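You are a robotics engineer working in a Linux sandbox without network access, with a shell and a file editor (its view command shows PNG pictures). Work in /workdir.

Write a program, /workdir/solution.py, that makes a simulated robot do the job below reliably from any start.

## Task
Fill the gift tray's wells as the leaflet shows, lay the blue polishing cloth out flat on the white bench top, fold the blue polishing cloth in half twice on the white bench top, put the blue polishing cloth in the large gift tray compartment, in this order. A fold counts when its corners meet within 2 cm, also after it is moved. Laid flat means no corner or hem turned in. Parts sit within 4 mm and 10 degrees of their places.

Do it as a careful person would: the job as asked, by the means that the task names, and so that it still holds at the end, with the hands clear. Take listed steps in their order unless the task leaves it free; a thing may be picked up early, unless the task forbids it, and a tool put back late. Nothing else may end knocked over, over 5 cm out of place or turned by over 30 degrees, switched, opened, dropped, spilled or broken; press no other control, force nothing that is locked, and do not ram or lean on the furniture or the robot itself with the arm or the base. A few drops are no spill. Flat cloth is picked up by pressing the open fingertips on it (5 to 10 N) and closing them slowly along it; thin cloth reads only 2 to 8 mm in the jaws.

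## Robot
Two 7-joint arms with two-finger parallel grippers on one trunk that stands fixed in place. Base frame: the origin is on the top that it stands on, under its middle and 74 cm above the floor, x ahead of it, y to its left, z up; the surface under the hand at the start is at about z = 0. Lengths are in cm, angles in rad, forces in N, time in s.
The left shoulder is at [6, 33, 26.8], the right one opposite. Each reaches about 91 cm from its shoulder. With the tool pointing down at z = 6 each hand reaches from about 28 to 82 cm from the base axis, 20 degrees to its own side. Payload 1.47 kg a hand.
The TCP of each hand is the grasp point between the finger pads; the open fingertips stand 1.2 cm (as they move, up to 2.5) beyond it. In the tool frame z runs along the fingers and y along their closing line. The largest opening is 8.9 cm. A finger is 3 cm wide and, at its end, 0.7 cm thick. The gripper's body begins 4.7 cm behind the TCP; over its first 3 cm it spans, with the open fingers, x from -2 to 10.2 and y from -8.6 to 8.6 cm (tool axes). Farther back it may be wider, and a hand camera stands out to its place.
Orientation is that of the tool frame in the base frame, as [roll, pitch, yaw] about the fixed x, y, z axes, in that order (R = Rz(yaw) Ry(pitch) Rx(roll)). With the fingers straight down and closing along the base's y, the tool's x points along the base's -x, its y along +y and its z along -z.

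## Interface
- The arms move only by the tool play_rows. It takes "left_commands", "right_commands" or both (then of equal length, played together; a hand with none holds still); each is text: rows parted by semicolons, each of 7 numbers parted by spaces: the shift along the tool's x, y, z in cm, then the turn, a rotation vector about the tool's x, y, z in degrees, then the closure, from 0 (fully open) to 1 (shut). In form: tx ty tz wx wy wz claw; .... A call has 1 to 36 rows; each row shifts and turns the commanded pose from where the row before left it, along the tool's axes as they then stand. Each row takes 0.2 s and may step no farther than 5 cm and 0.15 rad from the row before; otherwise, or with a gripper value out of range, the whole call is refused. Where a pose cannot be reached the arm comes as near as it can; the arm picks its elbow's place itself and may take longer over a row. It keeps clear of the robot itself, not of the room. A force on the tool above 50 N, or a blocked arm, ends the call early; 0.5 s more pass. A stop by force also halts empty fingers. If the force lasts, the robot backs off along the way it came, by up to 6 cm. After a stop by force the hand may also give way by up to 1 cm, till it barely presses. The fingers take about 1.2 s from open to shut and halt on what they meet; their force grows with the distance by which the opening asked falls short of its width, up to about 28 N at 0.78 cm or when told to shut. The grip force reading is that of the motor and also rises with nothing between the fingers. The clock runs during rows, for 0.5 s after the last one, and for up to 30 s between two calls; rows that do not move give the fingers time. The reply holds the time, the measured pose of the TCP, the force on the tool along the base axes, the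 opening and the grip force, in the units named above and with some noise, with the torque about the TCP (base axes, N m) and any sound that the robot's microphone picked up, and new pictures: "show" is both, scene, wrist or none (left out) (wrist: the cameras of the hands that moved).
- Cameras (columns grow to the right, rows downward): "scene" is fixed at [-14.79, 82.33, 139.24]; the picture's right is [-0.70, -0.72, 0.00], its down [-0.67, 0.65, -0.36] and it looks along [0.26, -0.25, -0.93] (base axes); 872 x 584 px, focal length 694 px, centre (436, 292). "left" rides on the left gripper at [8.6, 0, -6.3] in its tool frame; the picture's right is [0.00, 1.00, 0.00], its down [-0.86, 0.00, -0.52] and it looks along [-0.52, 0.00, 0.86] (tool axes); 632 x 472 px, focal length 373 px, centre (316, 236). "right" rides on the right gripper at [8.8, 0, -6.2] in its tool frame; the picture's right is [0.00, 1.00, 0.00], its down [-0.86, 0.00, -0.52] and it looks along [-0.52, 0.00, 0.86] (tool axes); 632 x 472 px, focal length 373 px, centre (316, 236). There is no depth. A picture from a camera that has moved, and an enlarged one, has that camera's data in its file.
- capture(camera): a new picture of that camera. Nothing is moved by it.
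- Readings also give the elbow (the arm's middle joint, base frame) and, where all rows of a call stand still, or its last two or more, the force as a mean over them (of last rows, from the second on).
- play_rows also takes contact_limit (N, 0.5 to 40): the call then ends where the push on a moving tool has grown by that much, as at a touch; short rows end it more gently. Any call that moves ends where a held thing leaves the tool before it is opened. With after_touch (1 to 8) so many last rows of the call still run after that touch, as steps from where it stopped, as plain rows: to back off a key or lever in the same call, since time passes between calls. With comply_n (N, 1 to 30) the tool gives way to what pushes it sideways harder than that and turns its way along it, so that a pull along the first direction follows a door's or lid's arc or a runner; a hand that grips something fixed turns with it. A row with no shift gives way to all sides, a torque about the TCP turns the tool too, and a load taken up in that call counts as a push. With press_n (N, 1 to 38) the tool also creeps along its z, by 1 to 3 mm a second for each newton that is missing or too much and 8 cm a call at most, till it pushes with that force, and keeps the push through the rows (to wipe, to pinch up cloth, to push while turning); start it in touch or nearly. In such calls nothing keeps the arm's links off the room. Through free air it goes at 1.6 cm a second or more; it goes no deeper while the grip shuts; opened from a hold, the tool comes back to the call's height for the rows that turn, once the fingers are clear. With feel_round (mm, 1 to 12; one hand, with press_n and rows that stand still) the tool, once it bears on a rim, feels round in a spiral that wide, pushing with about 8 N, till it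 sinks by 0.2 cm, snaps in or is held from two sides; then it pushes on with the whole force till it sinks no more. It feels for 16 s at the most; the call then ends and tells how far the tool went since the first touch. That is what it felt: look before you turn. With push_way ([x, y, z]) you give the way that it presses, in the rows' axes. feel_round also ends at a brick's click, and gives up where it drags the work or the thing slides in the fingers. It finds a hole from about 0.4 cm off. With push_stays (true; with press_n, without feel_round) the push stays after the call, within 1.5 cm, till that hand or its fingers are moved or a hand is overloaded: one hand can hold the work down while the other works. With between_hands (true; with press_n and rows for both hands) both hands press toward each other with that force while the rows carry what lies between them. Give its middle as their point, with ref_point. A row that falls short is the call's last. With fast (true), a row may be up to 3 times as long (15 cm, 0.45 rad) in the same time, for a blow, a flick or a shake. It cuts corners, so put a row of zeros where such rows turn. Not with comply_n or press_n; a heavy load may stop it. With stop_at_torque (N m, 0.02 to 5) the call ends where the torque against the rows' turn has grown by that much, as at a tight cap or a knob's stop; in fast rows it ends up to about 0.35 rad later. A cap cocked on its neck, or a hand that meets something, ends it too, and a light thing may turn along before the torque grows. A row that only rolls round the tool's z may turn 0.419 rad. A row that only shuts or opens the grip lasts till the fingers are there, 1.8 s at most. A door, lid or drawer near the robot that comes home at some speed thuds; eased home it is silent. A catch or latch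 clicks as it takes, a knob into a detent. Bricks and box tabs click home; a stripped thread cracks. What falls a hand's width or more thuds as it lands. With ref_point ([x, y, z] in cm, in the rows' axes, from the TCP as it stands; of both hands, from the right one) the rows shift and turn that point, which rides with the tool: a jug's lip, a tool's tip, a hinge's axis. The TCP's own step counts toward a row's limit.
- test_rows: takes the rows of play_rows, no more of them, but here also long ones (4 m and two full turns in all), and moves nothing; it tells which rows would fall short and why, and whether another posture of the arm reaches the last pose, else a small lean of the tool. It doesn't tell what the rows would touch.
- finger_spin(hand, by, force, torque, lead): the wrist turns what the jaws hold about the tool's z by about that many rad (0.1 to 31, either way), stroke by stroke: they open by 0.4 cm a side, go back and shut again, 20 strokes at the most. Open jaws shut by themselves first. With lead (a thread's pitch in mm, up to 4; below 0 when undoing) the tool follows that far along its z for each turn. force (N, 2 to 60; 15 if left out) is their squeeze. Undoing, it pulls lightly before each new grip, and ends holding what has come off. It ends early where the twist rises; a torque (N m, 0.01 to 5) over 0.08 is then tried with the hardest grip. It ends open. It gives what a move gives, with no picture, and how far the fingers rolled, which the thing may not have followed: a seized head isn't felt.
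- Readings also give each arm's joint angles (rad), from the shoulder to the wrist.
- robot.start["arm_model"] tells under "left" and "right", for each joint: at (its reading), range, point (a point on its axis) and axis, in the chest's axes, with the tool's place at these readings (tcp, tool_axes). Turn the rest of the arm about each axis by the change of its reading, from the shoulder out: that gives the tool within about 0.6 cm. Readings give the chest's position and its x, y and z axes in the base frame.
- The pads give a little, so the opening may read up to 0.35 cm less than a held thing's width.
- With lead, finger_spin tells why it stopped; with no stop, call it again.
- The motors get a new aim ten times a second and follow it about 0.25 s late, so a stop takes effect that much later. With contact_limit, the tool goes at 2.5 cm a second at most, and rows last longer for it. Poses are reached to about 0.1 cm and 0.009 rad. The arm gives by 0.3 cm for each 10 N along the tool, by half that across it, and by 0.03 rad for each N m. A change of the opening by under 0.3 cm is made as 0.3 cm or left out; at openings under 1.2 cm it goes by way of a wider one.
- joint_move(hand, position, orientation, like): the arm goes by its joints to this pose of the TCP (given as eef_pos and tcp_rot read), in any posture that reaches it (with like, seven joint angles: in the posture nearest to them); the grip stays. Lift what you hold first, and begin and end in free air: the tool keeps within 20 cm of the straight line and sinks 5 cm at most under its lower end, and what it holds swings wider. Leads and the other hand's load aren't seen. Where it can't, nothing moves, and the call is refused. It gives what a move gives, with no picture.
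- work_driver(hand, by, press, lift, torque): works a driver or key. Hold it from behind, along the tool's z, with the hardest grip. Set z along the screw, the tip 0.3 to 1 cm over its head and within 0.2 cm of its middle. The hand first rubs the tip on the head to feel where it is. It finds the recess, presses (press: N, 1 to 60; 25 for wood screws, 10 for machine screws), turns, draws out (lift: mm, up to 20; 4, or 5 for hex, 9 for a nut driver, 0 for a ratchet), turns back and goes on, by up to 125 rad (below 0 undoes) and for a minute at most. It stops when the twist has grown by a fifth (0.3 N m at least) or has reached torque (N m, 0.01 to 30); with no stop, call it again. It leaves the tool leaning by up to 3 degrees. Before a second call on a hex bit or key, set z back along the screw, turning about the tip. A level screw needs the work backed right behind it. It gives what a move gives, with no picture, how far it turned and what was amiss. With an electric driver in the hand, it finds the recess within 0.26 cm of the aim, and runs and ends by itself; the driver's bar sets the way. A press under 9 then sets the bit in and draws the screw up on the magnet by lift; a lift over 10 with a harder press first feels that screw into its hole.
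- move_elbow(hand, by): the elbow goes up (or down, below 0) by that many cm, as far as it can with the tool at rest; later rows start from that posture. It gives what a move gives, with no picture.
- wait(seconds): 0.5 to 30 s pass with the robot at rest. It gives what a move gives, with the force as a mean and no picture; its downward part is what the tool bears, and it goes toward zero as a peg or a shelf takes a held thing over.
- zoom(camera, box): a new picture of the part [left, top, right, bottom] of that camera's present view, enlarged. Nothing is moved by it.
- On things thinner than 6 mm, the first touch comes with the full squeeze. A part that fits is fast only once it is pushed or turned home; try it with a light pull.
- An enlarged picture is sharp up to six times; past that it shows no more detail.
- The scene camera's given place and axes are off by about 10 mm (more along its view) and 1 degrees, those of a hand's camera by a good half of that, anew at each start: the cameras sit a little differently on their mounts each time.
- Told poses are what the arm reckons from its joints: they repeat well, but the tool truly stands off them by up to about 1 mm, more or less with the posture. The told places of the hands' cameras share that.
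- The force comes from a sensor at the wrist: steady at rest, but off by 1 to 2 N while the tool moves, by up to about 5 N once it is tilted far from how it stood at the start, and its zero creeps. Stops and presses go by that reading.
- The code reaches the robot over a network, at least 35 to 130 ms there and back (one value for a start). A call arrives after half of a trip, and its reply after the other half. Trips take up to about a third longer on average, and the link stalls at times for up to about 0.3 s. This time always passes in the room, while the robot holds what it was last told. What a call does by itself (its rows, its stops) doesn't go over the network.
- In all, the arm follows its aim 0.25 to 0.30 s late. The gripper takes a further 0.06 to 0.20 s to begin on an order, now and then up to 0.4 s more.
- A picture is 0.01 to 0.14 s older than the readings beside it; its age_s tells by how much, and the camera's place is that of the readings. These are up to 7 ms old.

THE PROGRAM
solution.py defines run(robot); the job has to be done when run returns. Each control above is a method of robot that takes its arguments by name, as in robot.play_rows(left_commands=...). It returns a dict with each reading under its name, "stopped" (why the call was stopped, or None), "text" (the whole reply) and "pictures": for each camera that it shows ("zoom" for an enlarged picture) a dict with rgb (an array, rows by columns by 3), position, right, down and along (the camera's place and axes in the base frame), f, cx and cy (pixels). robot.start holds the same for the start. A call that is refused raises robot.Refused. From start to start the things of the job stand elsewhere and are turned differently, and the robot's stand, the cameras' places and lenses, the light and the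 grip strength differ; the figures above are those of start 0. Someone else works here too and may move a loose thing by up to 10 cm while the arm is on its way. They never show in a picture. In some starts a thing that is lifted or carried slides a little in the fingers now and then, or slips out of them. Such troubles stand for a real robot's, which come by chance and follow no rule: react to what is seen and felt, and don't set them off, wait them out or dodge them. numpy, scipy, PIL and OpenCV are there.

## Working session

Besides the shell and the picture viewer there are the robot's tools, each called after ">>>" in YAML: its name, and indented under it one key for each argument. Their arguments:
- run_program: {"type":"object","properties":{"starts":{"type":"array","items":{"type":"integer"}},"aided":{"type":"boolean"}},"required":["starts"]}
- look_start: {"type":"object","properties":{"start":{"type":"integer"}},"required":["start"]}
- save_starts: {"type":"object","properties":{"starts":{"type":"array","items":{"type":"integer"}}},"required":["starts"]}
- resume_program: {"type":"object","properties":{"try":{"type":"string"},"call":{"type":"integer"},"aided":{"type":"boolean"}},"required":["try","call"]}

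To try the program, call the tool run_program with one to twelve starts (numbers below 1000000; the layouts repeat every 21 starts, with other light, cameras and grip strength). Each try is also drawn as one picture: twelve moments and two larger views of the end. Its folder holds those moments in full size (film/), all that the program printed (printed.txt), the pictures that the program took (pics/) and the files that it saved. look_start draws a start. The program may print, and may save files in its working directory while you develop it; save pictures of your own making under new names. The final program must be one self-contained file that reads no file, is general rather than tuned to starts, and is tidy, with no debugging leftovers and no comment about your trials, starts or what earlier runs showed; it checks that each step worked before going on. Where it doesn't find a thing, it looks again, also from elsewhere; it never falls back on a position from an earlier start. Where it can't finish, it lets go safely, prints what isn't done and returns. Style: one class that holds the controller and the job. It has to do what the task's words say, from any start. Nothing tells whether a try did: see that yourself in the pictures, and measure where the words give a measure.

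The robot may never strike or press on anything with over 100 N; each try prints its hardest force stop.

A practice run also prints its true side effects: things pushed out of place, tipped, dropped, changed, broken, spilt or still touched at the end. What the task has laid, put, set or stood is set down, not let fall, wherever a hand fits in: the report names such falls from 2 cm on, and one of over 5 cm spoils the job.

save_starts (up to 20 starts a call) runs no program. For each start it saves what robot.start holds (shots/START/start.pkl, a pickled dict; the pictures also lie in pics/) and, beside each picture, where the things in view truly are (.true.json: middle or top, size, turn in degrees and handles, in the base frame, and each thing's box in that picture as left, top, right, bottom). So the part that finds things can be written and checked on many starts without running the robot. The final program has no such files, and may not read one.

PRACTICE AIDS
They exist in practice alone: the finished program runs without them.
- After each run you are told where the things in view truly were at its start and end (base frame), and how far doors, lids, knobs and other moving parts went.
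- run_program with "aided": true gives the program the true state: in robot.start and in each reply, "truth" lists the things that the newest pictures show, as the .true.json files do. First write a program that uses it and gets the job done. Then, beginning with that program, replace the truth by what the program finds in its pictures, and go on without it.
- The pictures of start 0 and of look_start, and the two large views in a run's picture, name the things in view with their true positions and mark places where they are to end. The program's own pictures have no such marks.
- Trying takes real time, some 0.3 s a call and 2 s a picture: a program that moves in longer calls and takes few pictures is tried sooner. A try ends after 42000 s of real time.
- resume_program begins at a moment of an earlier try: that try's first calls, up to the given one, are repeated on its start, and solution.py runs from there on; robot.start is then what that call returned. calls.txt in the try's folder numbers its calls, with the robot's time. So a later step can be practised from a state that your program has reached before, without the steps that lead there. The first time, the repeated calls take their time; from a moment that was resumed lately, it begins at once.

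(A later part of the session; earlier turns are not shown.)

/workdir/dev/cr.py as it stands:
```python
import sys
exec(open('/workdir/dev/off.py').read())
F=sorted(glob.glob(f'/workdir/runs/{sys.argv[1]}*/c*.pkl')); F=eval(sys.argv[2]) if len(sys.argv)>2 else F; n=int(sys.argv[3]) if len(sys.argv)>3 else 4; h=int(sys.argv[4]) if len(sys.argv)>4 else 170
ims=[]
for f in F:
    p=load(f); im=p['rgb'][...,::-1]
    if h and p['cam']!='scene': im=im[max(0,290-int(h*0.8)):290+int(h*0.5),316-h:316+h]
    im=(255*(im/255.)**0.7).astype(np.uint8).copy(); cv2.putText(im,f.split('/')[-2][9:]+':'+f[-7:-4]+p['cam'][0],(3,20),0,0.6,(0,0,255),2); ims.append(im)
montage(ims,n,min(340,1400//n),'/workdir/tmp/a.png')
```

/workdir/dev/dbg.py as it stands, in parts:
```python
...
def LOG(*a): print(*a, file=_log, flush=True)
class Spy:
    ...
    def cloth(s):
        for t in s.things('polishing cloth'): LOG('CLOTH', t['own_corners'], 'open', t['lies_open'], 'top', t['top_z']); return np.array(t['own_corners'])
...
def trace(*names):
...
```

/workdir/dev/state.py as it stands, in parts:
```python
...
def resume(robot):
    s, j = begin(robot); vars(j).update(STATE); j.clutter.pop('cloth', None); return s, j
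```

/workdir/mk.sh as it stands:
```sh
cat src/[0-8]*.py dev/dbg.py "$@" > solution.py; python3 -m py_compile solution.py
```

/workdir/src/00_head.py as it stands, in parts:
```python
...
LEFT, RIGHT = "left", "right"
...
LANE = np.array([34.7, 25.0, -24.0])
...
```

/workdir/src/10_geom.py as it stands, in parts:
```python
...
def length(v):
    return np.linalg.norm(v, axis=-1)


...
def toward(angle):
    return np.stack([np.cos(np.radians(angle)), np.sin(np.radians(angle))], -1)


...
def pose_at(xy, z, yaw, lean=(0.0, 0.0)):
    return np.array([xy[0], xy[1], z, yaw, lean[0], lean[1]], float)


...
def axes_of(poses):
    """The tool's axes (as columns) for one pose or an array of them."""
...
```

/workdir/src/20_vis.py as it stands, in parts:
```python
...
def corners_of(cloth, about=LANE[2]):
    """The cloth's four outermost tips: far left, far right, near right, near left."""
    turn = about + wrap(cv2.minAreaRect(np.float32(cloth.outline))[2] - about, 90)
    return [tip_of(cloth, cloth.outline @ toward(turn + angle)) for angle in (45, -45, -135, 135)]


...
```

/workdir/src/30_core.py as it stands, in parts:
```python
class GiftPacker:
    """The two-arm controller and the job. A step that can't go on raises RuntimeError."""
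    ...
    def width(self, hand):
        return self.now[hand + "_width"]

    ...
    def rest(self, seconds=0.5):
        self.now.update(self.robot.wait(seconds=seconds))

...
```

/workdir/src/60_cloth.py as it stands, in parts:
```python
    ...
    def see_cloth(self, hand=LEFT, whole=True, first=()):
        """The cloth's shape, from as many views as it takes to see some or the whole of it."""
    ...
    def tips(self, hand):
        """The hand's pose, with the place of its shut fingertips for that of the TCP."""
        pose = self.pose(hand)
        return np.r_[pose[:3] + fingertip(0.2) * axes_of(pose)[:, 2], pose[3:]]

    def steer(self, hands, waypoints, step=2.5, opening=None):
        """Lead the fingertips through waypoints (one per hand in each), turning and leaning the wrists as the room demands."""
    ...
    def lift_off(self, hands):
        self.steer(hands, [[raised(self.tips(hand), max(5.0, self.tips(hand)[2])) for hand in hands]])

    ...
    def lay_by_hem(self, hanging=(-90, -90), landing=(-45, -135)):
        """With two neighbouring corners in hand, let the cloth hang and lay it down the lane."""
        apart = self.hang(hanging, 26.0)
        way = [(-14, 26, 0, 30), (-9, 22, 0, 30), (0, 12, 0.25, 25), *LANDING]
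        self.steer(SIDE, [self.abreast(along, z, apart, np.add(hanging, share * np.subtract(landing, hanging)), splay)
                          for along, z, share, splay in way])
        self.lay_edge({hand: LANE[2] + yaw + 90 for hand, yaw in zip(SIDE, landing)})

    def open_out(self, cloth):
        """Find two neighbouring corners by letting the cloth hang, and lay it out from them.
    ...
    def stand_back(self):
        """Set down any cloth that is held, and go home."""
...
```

View /workdir/tmp/a.png

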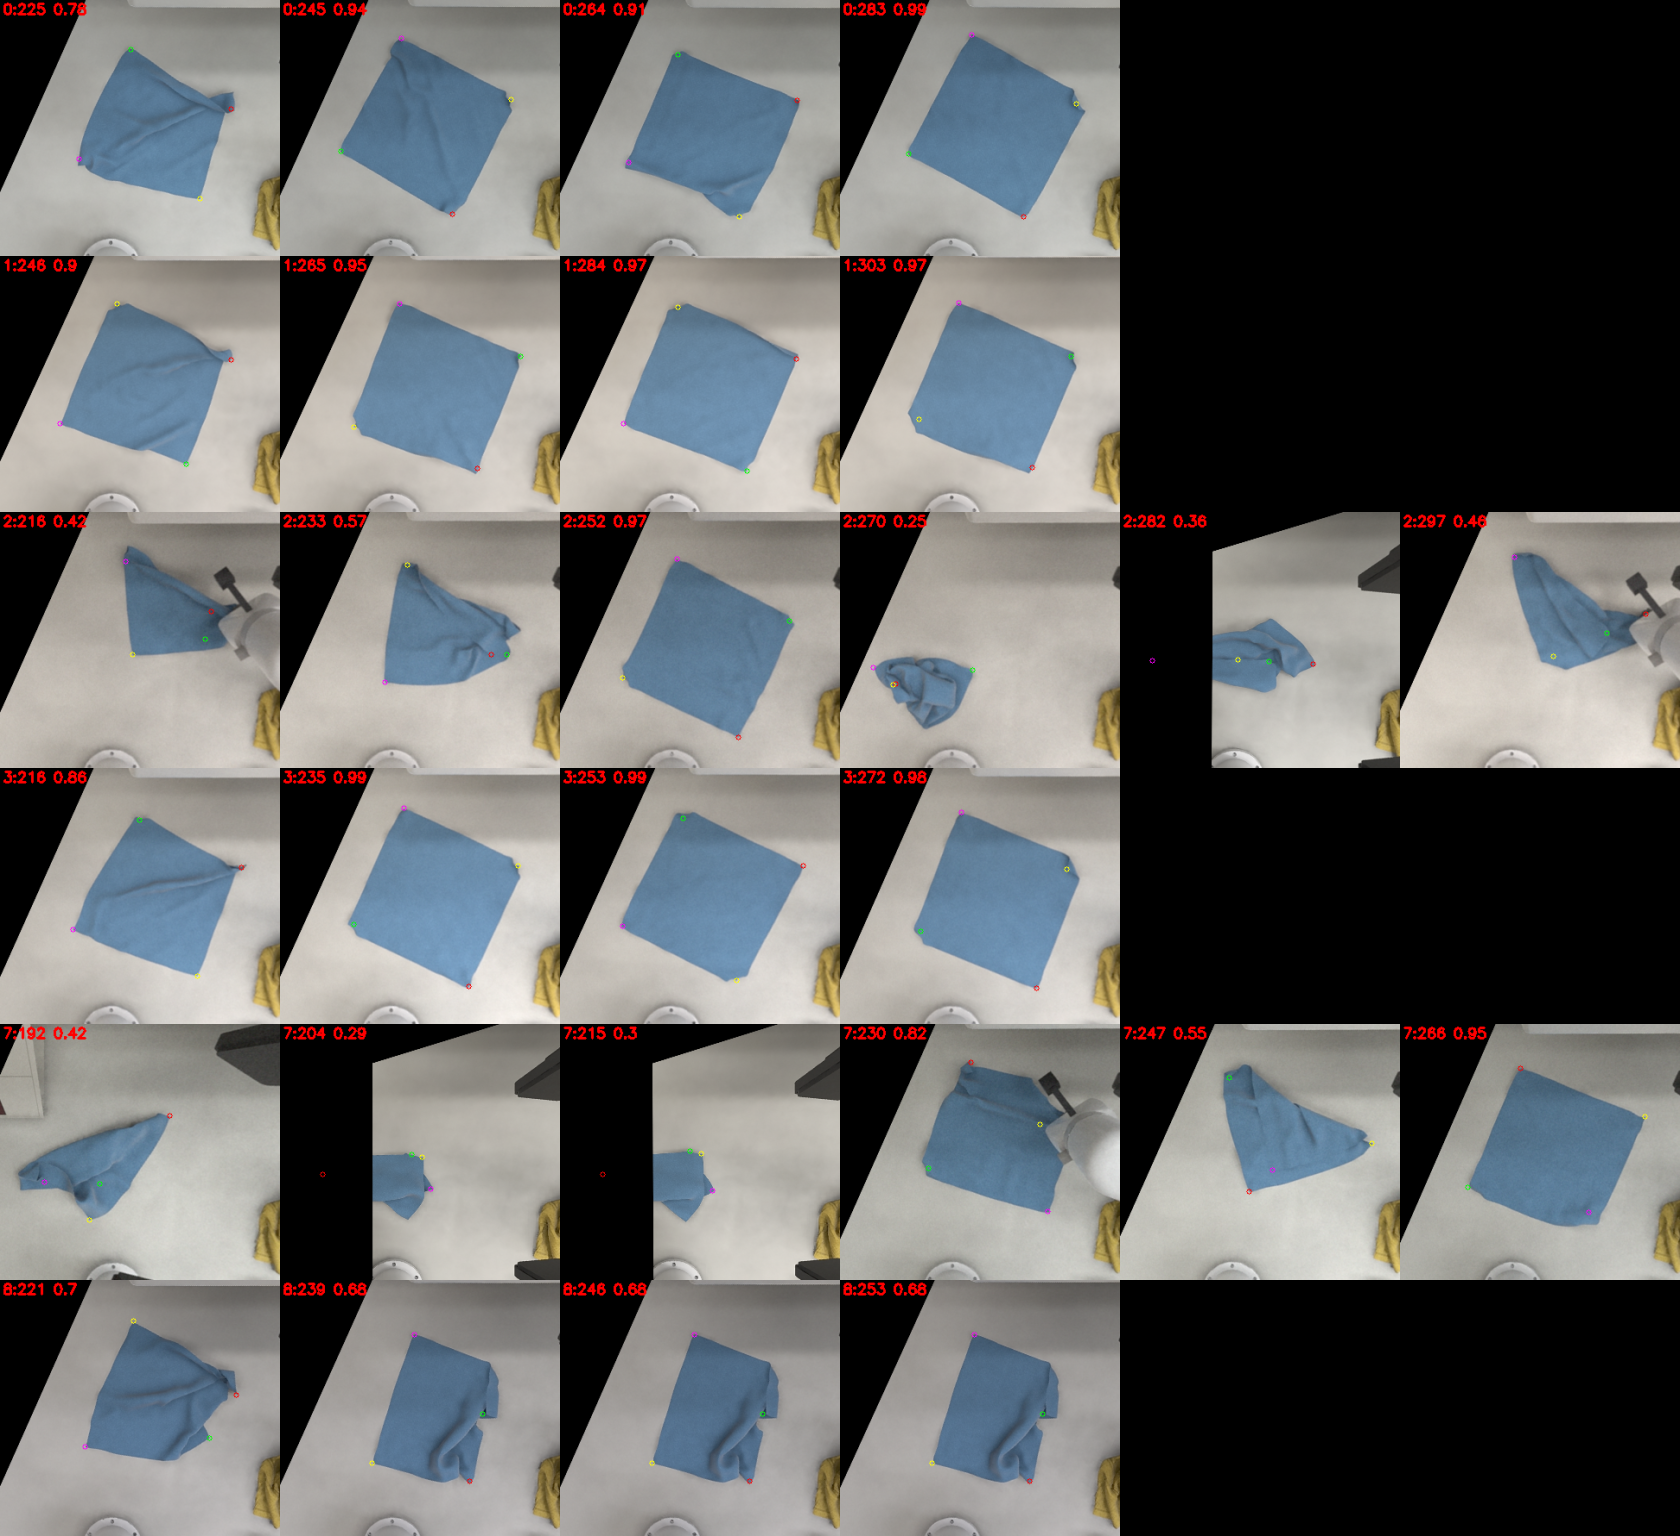

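```bash
cd /workdir && cat > dev/e31.py <<'E'
LANDING = [(8, 4, 0.7, 12), (12, 0.5, 1, 0)]
def shot(j, hands):
    for h in hands: j.robot.capture(camera=h)
    C = j.robot.cloth()
    for h in hands:
        t = j.tips(h); i = length(C-t[:3]).argmin(); d = (C[i]-t[:3]) @ axes_of(t)
        LOG('TIP', j.robot.n, h[0], f'c{i}', 'tipz %.1f' % t[2], 'w', j.width(h), 'rel', d.round(1), 'abs', C[i])
def lay_edge(j, outwards, z=0.2):
    starts = [j.tips(hand) for hand in outwards]; shot(j, outwards)
    for out, up in [(0.3, 0.3), (1.1, 1.4), (2.0, 1.0), (2.7, 0.0), (3.6, 0.0), (3.6, 2.5), (1, 2.5)]:
        j.steer(outwards, [[pose_at(start[:2] + out * toward(way), z + up, start[3]) for start, way in zip(starts, outwards.values())]], 0.5, 2.8); shot(j, outwards)
    j.rest(10); shot(j, outwards)
    j.lift_off(outwards)
GiftPacker.lay_edge = lay_edge
_b = GiftPacker.bite
def bite(j, tips, *a):
    r = _b(j, tips, *a); shot(j, tips); return r
GiftPacker.bite = bite
@guarded
def run(robot):
    s, j = resume(robot); trace('hang'); LOG('FILLED')
    j.open_out(j.see_cloth()); j.stand_back(); left, right = corners_of(j.see_cloth())[:1:-1]
    if j.bite({LEFT: left, RIGHT: right}, {LEFT: LANE[2]-135, RIGHT: LANE[2]-45}): j.lay_by_hem()
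    j.stand_back(); j.see_cloth()
E
sh mk.sh dev/state.py dev/e31.py
```

```text
(no output)
```

>>> resume_program:
  try: "051_start2"
  call: 160
  aided: true

```text
start 2: the program ran to its end; ended at 236 s after 6 calls; force stops 0; side effects: none; picture: runs/064_start2/film.png
truly, at the start (base frame, cm): gift tray middle [16.7, 78.7, 1.1], turned -90.0 degrees; napkin ring middle [36.5, 51.2, 1.4], turned -115.0 degrees; thimble middle [41.9, 33.0, 1.4], turned -81.0 degrees; napkin ring middle [31.8, 61.0, 1.4], turned -109.0 degrees; pill pot middle [33.7, 41.7, 1.6], turned -77.0 degrees; polish phial middle [24.8, 63.9, 2.6], turned -66.0 degrees; brooch mount middle [17.0, 93.6, 1.3], turned -89.0 degrees; blue polishing cloth middle [19.5, 44.7, 1.6], its own corners [[13.6, 49.4, 0.1], [9.6, 43.4, 1.0], [29.2, 41.0, 0.1], [22.7, 53.4, 0.1]], 26% lying open; white bench top top [29.6, 19.2, 0.0], turned -90.0 degrees; large gift tray compartment top [10.5, 78.7, 0.4], turned -90.0 degrees; yellow t-shirt middle [19.9, -7.1, 3.2], its own corners (two of the hem, then the upper outer ends) [[12.0, -7.5, 0.1], [19.2, -6.7, 0.1], [24.8, -16.9, 0.1], [14.4, 0.6, 0.1]], the middle of its top edge [28.3, -9.3, 0.5], 20% lying open
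truly, at the end (base frame, cm): gift tray middle [16.7, 78.7, 1.1], turned -90.0 degrees; napkin ring middle [23.3, 72.2, 1.9], turned -145.0 degrees; thimble middle [23.3, 78.7, 1.9], turned -96.0 degrees; napkin ring middle [23.3, 85.1, 1.9], turned -123.0 degrees; pill pot middle [29.4, 85.2, 2.1], turned -123.0 degrees; polish phial middle [29.4, 78.6, 3.1], turned -66.0 degrees; brooch mount middle [29.4, 72.3, 1.8], turned -90.0 degrees; blue polishing cloth middle [19.5, 44.7, 1.6], its own corners [[13.6, 49.4, 0.1], [9.6, 43.4, 1.0], [29.2, 41.0, 0.1], [22.7, 53.4, 0.1]], 26% lying open; white bench top top [29.6, 19.2, 0.0], turned -90.0 degrees; large gift tray compartment top [10.5, 78.7, 0.4], turned -90.0 degrees; leaflet middle [51.7, 72.5, 13.3], turned -93.0 degrees; folded yellow t-shirt middle [16.7, -49.5, 3.1], turned -89.0 degrees; yellow t-shirt middle [19.9, -7.1, 3.2], its own corners (two of the hem, then the upper outer ends) [[12.0, -7.5, 0.1], [19.2, -6.7, 0.1], [24.8, -16.9, 0.1], [14.4, 0.6, 0.1]], the middle of its top edge [28.3, -9.3, 0.5], 20% lying open; folded yellow t-shirt middle [16.6, -50.3, 1.0], turned -91.0 degrees
FAIL TypeError("bite() got an unexpected keyword argument 'hover'")
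```

```bash
cd /workdir && grep -E "TIP|!!|Error" runs/064_start2/log.txt | tr -s ' ' | awk '$3=="l"' ; grep TIP runs/064_start2/log.txt | tr -s ' ' | awk '$3=="r"' | tail -10; python3 dev/cr.py 064_start2 "[f for f in F if load(f)['cam']=='left' and 'shot' in load(f)['who']][1:11]+[f for f in F if load(f)['cam']=='right' and 'shot' in load(f)['who']][-10:]" 5 130
```

```text
Traceback (most recent call last):
  File "/workdir/dev/cr.py", line 9, in <module>
    montage(ims,n,min(340,1400//n),'/workdir/tmp/a.png')
    ~~~~~~~^^^^^^^^^^^^^^^^^^^^^^^^^^^^^^^^^^^^^^^^^^^^^
  File "/workdir/montage.py", line 9, in montage
    h=max(i.shape[0] for i in ims)
ValueError: max() iterable argument is empty
```

View /workdir/tmp/a.png

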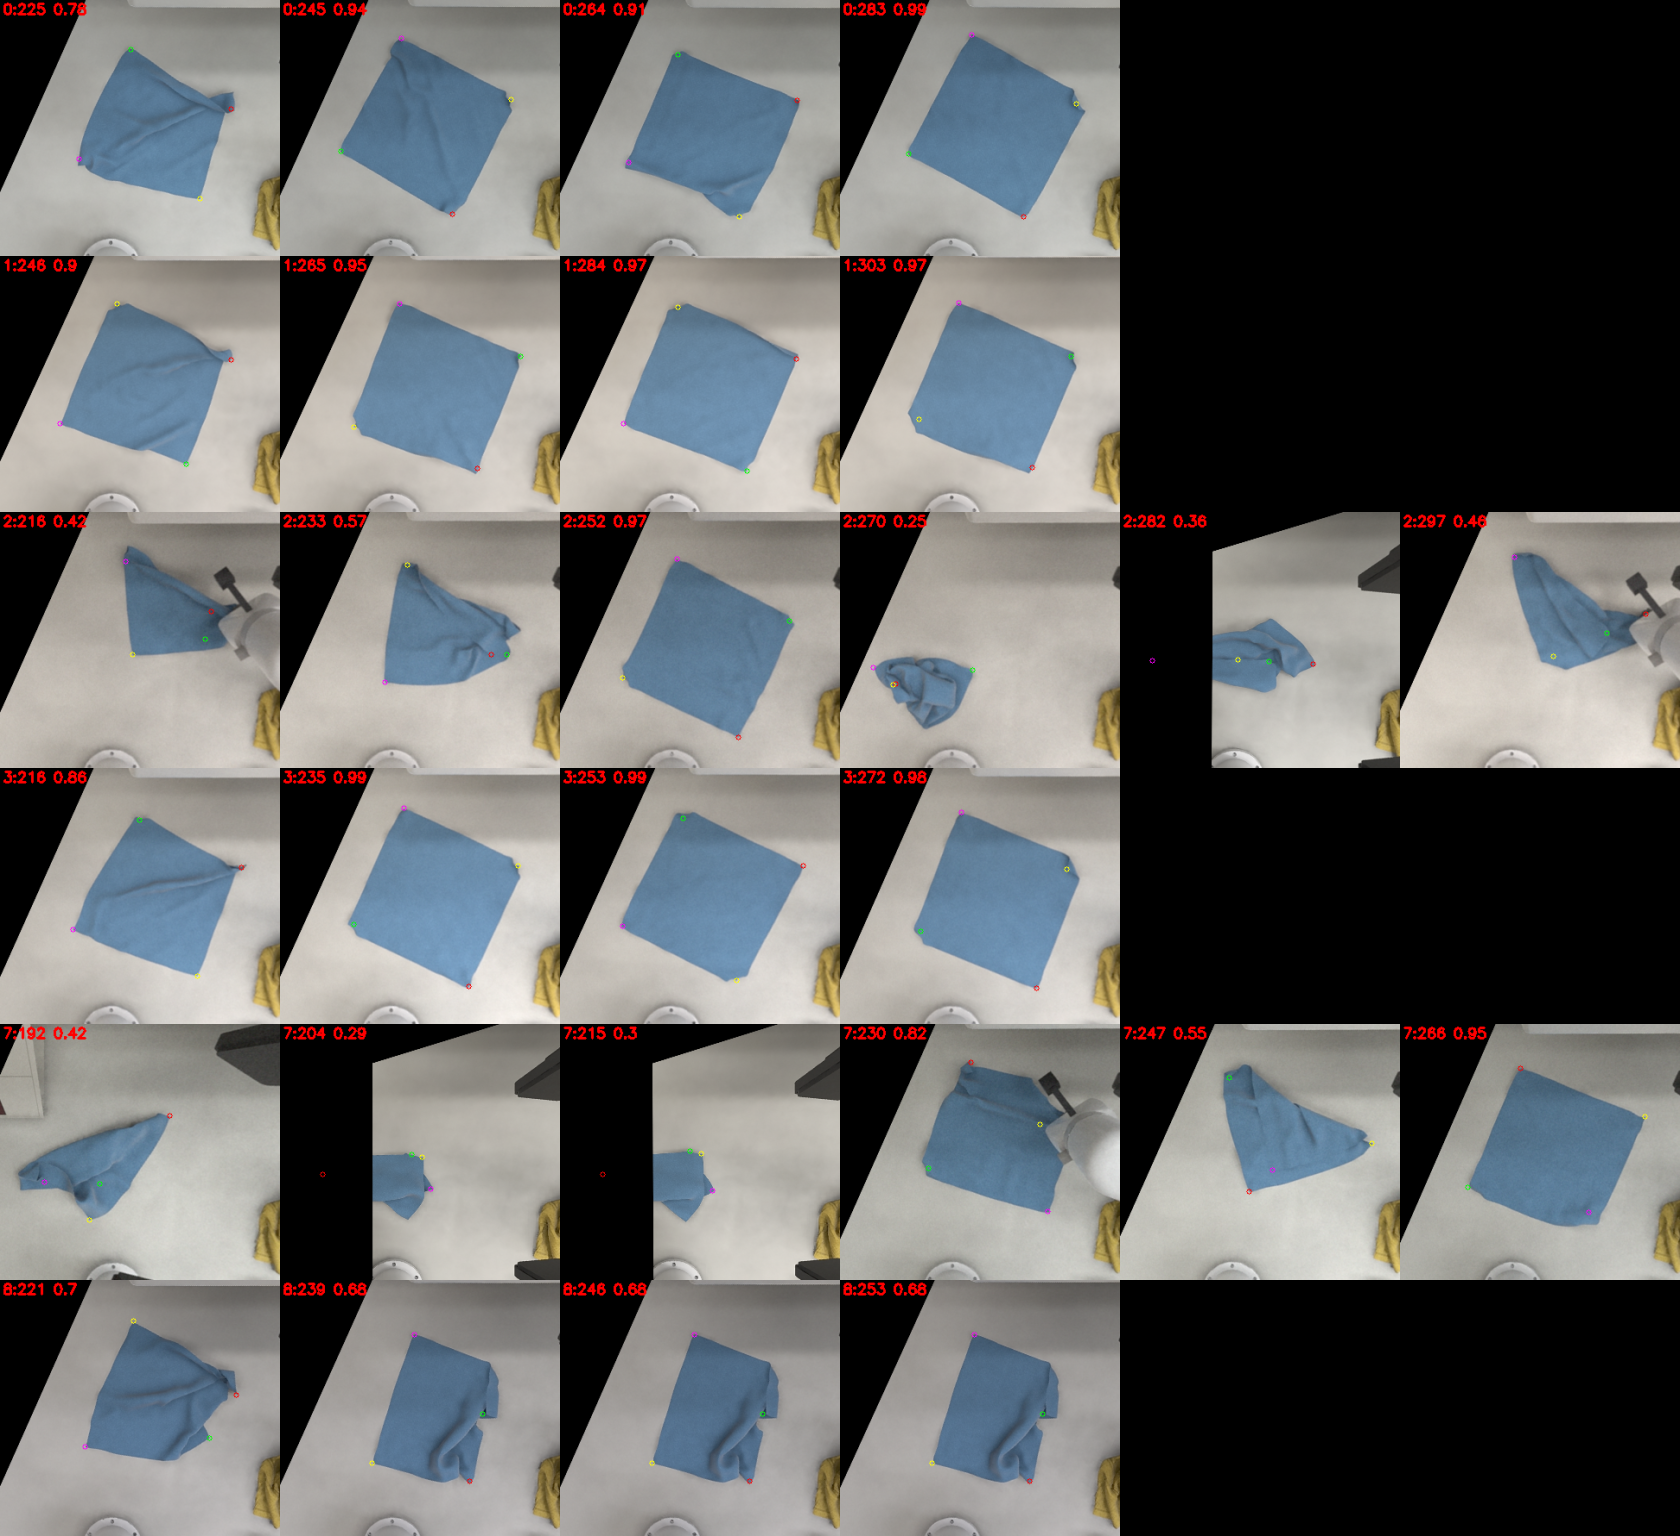

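```bash
cd /workdir; cat dev/e31.py; cat src/60_cloth.py
```

```text
LANDING = [(8, 4, 0.7, 12), (12, 0.5, 1, 0)]
def shot(j, hands):
    for h in hands: j.robot.capture(camera=h)
    C = j.robot.cloth()
    for h in hands:
        t = j.tips(h); i = length(C-t[:3]).argmin(); d = (C[i]-t[:3]) @ axes_of(t)
        LOG('TIP', j.robot.n, h[0], f'c{i}', 'tipz %.1f' % t[2], 'w', j.width(h), 'rel', d.round(1), 'abs', C[i])
def lay_edge(j, outwards, z=0.2):
    starts = [j.tips(hand) for hand in outwards]; shot(j, outwards)
    for out, up in [(0.3, 0.3), (1.1, 1.4), (2.0, 1.0), (2.7, 0.0), (3.6, 0.0), (3.6, 2.5), (1, 2.5)]:
        j.steer(outwards, [[pose_at(start[:2] + out * toward(way), z + up, start[3]) for start, way in zip(starts, outwards.values())]], 0.5, 2.8); shot(j, outwards)
    j.rest(10); shot(j, outwards)
    j.lift_off(outwards)
GiftPacker.lay_edge = lay_edge
_b = GiftPacker.bite
def bite(j, tips, *a):
    r = _b(j, tips, *a); shot(j, tips); return r
GiftPacker.bite = bite
@guarded
def run(robot):
    s, j = resume(robot); trace('hang'); LOG('FILLED')
    j.open_out(j.see_cloth()); j.stand_back(); left, right = corners_of(j.see_cloth())[:1:-1]
    if j.bite({LEFT: left, RIGHT: right}, {LEFT: LANE[2]-135, RIGHT: LANE[2]-45}): j.lay_by_hem()
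    j.stand_back(); j.see_cloth()

    # ------------------------------------------------------------------ handling cloth

    def see_cloth(self, hand=LEFT, whole=True, first=()):
        """The cloth's shape, from as many views as it takes to see some or the whole of it."""
        known, cloth = 0, None
        self.go_home(hand)
        for view in self.look_from(hand, np.array([*first, *LOOKOUTS[hand]], float)):
            cells, places = cloth_cells(view)
            known = np.where(known == 0, np.sign(cells), known)
            mask = largest_patch(cv2.morphologyEx(np.uint8(known > 0), cv2.MORPH_OPEN, np.ones((3, 3))))
            unseen = (cv2.dilate(mask, np.ones((9, 9))) > 0) & cv2.erode(np.uint8(known == 0), np.ones((3, 3)))
            cloth = shape_of(mask, places) if mask.sum() > 3000 else None
            if cloth and not (whole and unseen.any()):
                break
        self.go_home(hand)
        if cloth is None:
            raise RuntimeError("the cloth wasn't found")
        return cloth

    def tips(self, hand):
        """The hand's pose, with the place of its shut fingertips for that of the TCP."""
        pose = self.pose(hand)
        return np.r_[pose[:3] + fingertip(0.2) * axes_of(pose)[:, 2], pose[3:]]

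    def steer(self, hands, waypoints, step=2.5, opening=None):
        """Lead the fingertips through waypoints (one per hand in each), turning and leaning the wrists as the room demands."""
        def rated(tips):
            poses = [[tip_pose(tip, max(tip[2], 0.2 + 0.025 * length(tip[4:])), tip[3], tip[4:]) for tip in pair] for pair in tips]
            paths = dict(zip(hands, self.steps([np.array([*map(self.pose, hands)]), *np.array(poses)], step).swapaxes(0, 1)))
            margins = self.margins(paths, opening)
            return SimpleNamespace(tips=tips, paths=paths, lack=(np.maximum(0.5 - margins, 0) ** 2).sum(), least=margins.min())

        best = rated(np.array(waypoints))
        for _ in range(400):
            if best.lack < 0.3:
                break
            tips = best.tips.copy()
            tips[self.random.integers(len(tips)), self.random.integers(len(hands)), 3:] += self.random.normal(0, 5, 3)
            option = rated(tips)
            if option.lack < 0.95 * best.lack:
                best = option
        if best.least < -0.8:
            raise RuntimeError("no room to move the cloth")
        self.follow(best.paths, opening)

    def touch_down(self, tips, yaws, depth, opening, stroke, hover=4.5, slants=(0,)):
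        """Set the fingertips on tips of the cloth, the inner finger this deep in, with room for an inward stroke."""
        ways = {}
        for hand, tip in tips.items():
            inward = toward(tip.inward)
            xy = tip.xy + (depth - opening / 2) * inward
            lows = [self.unwound(hand, tip_pose(xy, 0.9, tip.inward + turn, slant * inward, opening))
                    for turn in (-90, 90, -110, -70) for slant in slants]
            plans = [[tip_pose(xy, hover, low[3], low[4:] + lean, opening), low, shifted(low, stroke * inward, -0.7)]
                     for low in lows for lean in [(0, 0), (-12, 0), (-22, 4)]]
            costs = [abs(wrap(low[3] - yaws[hand])) / 30 + abs(wrap(low[3] - tip.inward, 90)) / 10 for _, low, _ in plans]
            ways[hand] = self.best_way(hand, plans, opening, costs=np.array(costs), least=-0.7)[:2]
            self.travel(hand, ways[hand][0], opening)
        self.play({hand: np.linspace(*way, int(1.6 * hover))[1:] for hand, way in ways.items()}, contact_limit=4)
        self.play({hand: np.linspace(way[1], shifted(way[1], z=-1.5), 6) for hand, way in ways.items()}, contact_limit=3)

    def bite(self, tips, yaws, depth=3.3, hover=4.5):
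        """Pinch up the very edge of the cloth: pressing on the bench, the outer finger sweeps it against the inner.

        Tells whether all hands hold some; if not, all let go again.
        """
        opening = depth + 1.3
        self.touch_down(tips, yaws, depth, opening, opening / 2, hover)
        openings = np.r_[[opening] * 3, np.arange(opening, 1.1, -0.4), 0, 0, 0]
        sweeps = (opening - np.r_[opening, openings[:-1]]) / 2
        self.play({hand: [shifted(self.pose(hand), by * toward(tip.inward)) for by in sweeps] for hand, tip in tips.items()},
                  openings, press_n=8)
        if self.holds_cloth(tips):
            return True
        self.lay_edge({hand: tip.inward + 180 for hand, tip in tips.items()})
        return False

    def holds_cloth(self, hands):
        return min(map(self.width, hands)) > 0.08

    def lift_off(self, hands):
        self.steer(hands, [[raised(self.tips(hand), max(5.0, self.tips(hand)[2])) for hand in hands]])

    def lay_edge(self, outwards, z=0.2):
        """Let go, and let the hind finger tip the standing edge over outward and pat it down."""
        starts = [self.tips(hand) for hand in outwards]
        self.steer(outwards, [[pose_at(start[:2] + out * toward(way), z + up, start[3]) for start, way in zip(starts, outwards.values())]
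                              for out, up in [(1.1, 1.4), (2.0, 1.0), (2.7, 0.0), (3.6, 0.0), (3.6, 1.0)]], 0.5, 2.8)
        self.lift_off(outwards)

    def release(self, hands):
        self.play({hand: [self.pose(hand)] for hand in hands}, 4.5)
        self.lift_off(hands)

    def drag(self, goals):
        """Slide the fingertips to these places while they press on the cloth, and lift them off."""
        shares = np.r_[0, 0, 0, np.linspace(0, 1, 10)]
        self.play({hand: [shifted(self.pose(hand), share * (xy - self.pose(hand)[:2])) for share in shares]
                   for hand, xy in goals.items()}, press_n=3.5)
        self.lift_off(goals)

    # ------------------------------------------------------------------ spreading the cloth

    @staticmethod
    def abreast(along, z, apart, yaws, splay=0.0, back=0.0):
        """Fingertip poses side by side in the lane, with yaws counted from it and the wrists leaning apart and back."""
        middle = min(0.0, 12 - apart / 2) * (along > 0)
        return [pose_at(in_lane(along, middle + side * apart / 2), z, LANE[2] + yaw, turned([-back, side * splay], LANE[2]))
                for side, yaw in zip(SIDE.values(), yaws)]

    def hands_apart(self):
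        return length(self.tips(LEFT)[:3] - self.tips(RIGHT)[:3])

    def hang(self, yaws, most):
        """Lift the cloth over the near end of the lane and draw it taut, this far at most. Gives its width there."""
        apart = np.clip(self.hands_apart() - 3, 17.0, 20.0)
        self.steer(SIDE, [[raised(self.tips(hand), 3.0) for hand in SIDE],
                          self.abreast(-7, 14, apart, yaws, 20), self.abreast(-16, 29, apart, yaws, 30)])
        way, gains = toward(LANE[2] + 90), np.arange(0.0, (most - apart) / 2, 0.2)
        taut = self.play({hand: [shifted(self.pose(hand), SIDE[hand] * gain * way) for gain in gains] for hand in SIDE}, contact_limit=2.0)
        if not self.holds_cloth(SIDE):
            raise RuntimeError("the cloth slipped out of the fingers")
        return self.hands_apart() - 1.0 * taut

    def draw_out(self, cloth):
        """Let the cloth hang from one tip and lay it out lengthwise, so that a corner trails behind."""
        tips = [tip_of(cloth, cloth.outline @ toward(angle)) for angle in range(0, 360, 30)]
        tips.sort(key=lambda tip: max(0, abs(length(tip.xy - SHOULDER[LEFT][:2]) - 33) - 9) - length(tip.xy - cloth.middle) + self.random.normal())
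        self.travel(RIGHT, PARKED)
        for tip in tips:
            with suppress(RuntimeError):
                self.bite({LEFT: tip}, {LEFT: -120}, hover=7.5)
                break
        if self.opening[LEFT] > 0:
            raise RuntimeError("the cloth couldn't be pinched")
        yaw = LANE[2] - 70
        self.steer([LEFT], [[raised(self.tips(LEFT), 9)], [pose_at((31, 37), 42, yaw)], [pose_at((31, 5), 42, yaw)]], 3.5)
        self.steer([LEFT], [[pose_at((31, y), z, yaw)] for y, z in [(12, 36), (44, 4), (50, 1)]])

    def take_trailing_corner(self, hand, yaw, reach):
        for depth in (3.3, 3.8, 4.4):
            cloth = self.see_cloth(hand, whole=False)
            if self.bite({hand: tip_of(cloth, reach(cloth.outline))}, {hand: yaw}, depth, 6.0):
                return
        raise RuntimeError("a corner of the cloth couldn't be pinched")

    def lay_by_hem(self, hanging=(-90, -90), landing=(-45, -135)):
        """With two neighbouring corners in hand, let the cloth hang and lay it down the lane."""
        apart = self.hang(hanging, 26.0)
        way = [(-14, 26, 0, 30), (-9, 22, 0, 30), (0, 12, 0.25, 25), *LANDING]
        self.steer(SIDE, [self.abreast(along, z, apart, np.add(hanging, share * np.subtract(landing, hanging)), splay)
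                          for along, z, share, splay in way])
        self.lay_edge({hand: LANE[2] + yaw + 90 for hand, yaw in zip(SIDE, landing)})

    def open_out(self, cloth):
        """Find two neighbouring corners by letting the cloth hang, and lay it out from them.

        Hung from any point, its lowest point is a corner; hung from both, it is a neighbour of that corner.
        """
        self.draw_out(cloth)
        self.take_trailing_corner(RIGHT, -170, lambda outline: length(outline - self.tips(LEFT)[:2]))
        yaws = (-70, -120)
        apart = self.hang(yaws, 29.0)
        self.steer(SIDE, [self.abreast(along, z, apart, yaws, splay, back)
                          for along, z, splay, back in [(-15, 20, 25, 0), (1, 7, 10, 10), (14, 1, 0, 20)]])
        self.release([LEFT])
        self.take_trailing_corner(LEFT, LANE[2] - 90, lambda outline: -outline @ toward(LANE[2]))
        self.lay_by_hem((-90, -180), (-45, -180))

    def stand_back(self):
        """Set down any cloth that is held, and go home."""
        holding = [hand for hand in SIDE if self.opening[hand] == 0]
        if holding:
            with suppress(RuntimeError):
                self.steer(holding, [[raised(self.tips(hand), 2.0) for hand in holding]])
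            self.release(holding)
        for hand in (RIGHT, LEFT):
            self.go_home(hand)

    def spread_cloth(self):
        """Work the cloth until it lies flat in the lane, and give its shape."""
        end, strokes = -1, 0
        for _ in range(SPREAD_ROUNDS):
            self.stand_back()
            cloth = self.see_cloth()
            frame, corners = frame_of(cloth), corners_of(cloth)
            spans = {length(a.xy - b.xy): (a, b) for a, b in (corners[::2], corners[::-2]) if max(a.angle, b.angle) < 120}
            square = frame.stray < 1.4 and frame.skew < 1.5 and frame.sides.min() > CLOTH_SIDE - 0.6
            if square and len(spans) == 2 and length(frame.middle - LANE[:2]) < 2.5:
                return cloth
            left, right = corners[:2] if end > 0 else corners[:1:-1]
            with suppress(RuntimeError):
                if spans and cloth.area > 0.85 * CLOTH_SIDE ** 2 and strokes < 2 * len(spans) - 1:
                    strokes += 1
                    self.smooth(*spans[min(spans)])
                elif cloth.area > 0.55 * CLOTH_SIDE ** 2 and length(left.xy - right.xy) > 20:
                    end, strokes = -end, 0
                    self.lay_anew(left, right, -end)
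                else:
                    end, strokes = -1, 0
                    self.open_out(cloth)
        raise RuntimeError("the cloth couldn't be laid flat")
```

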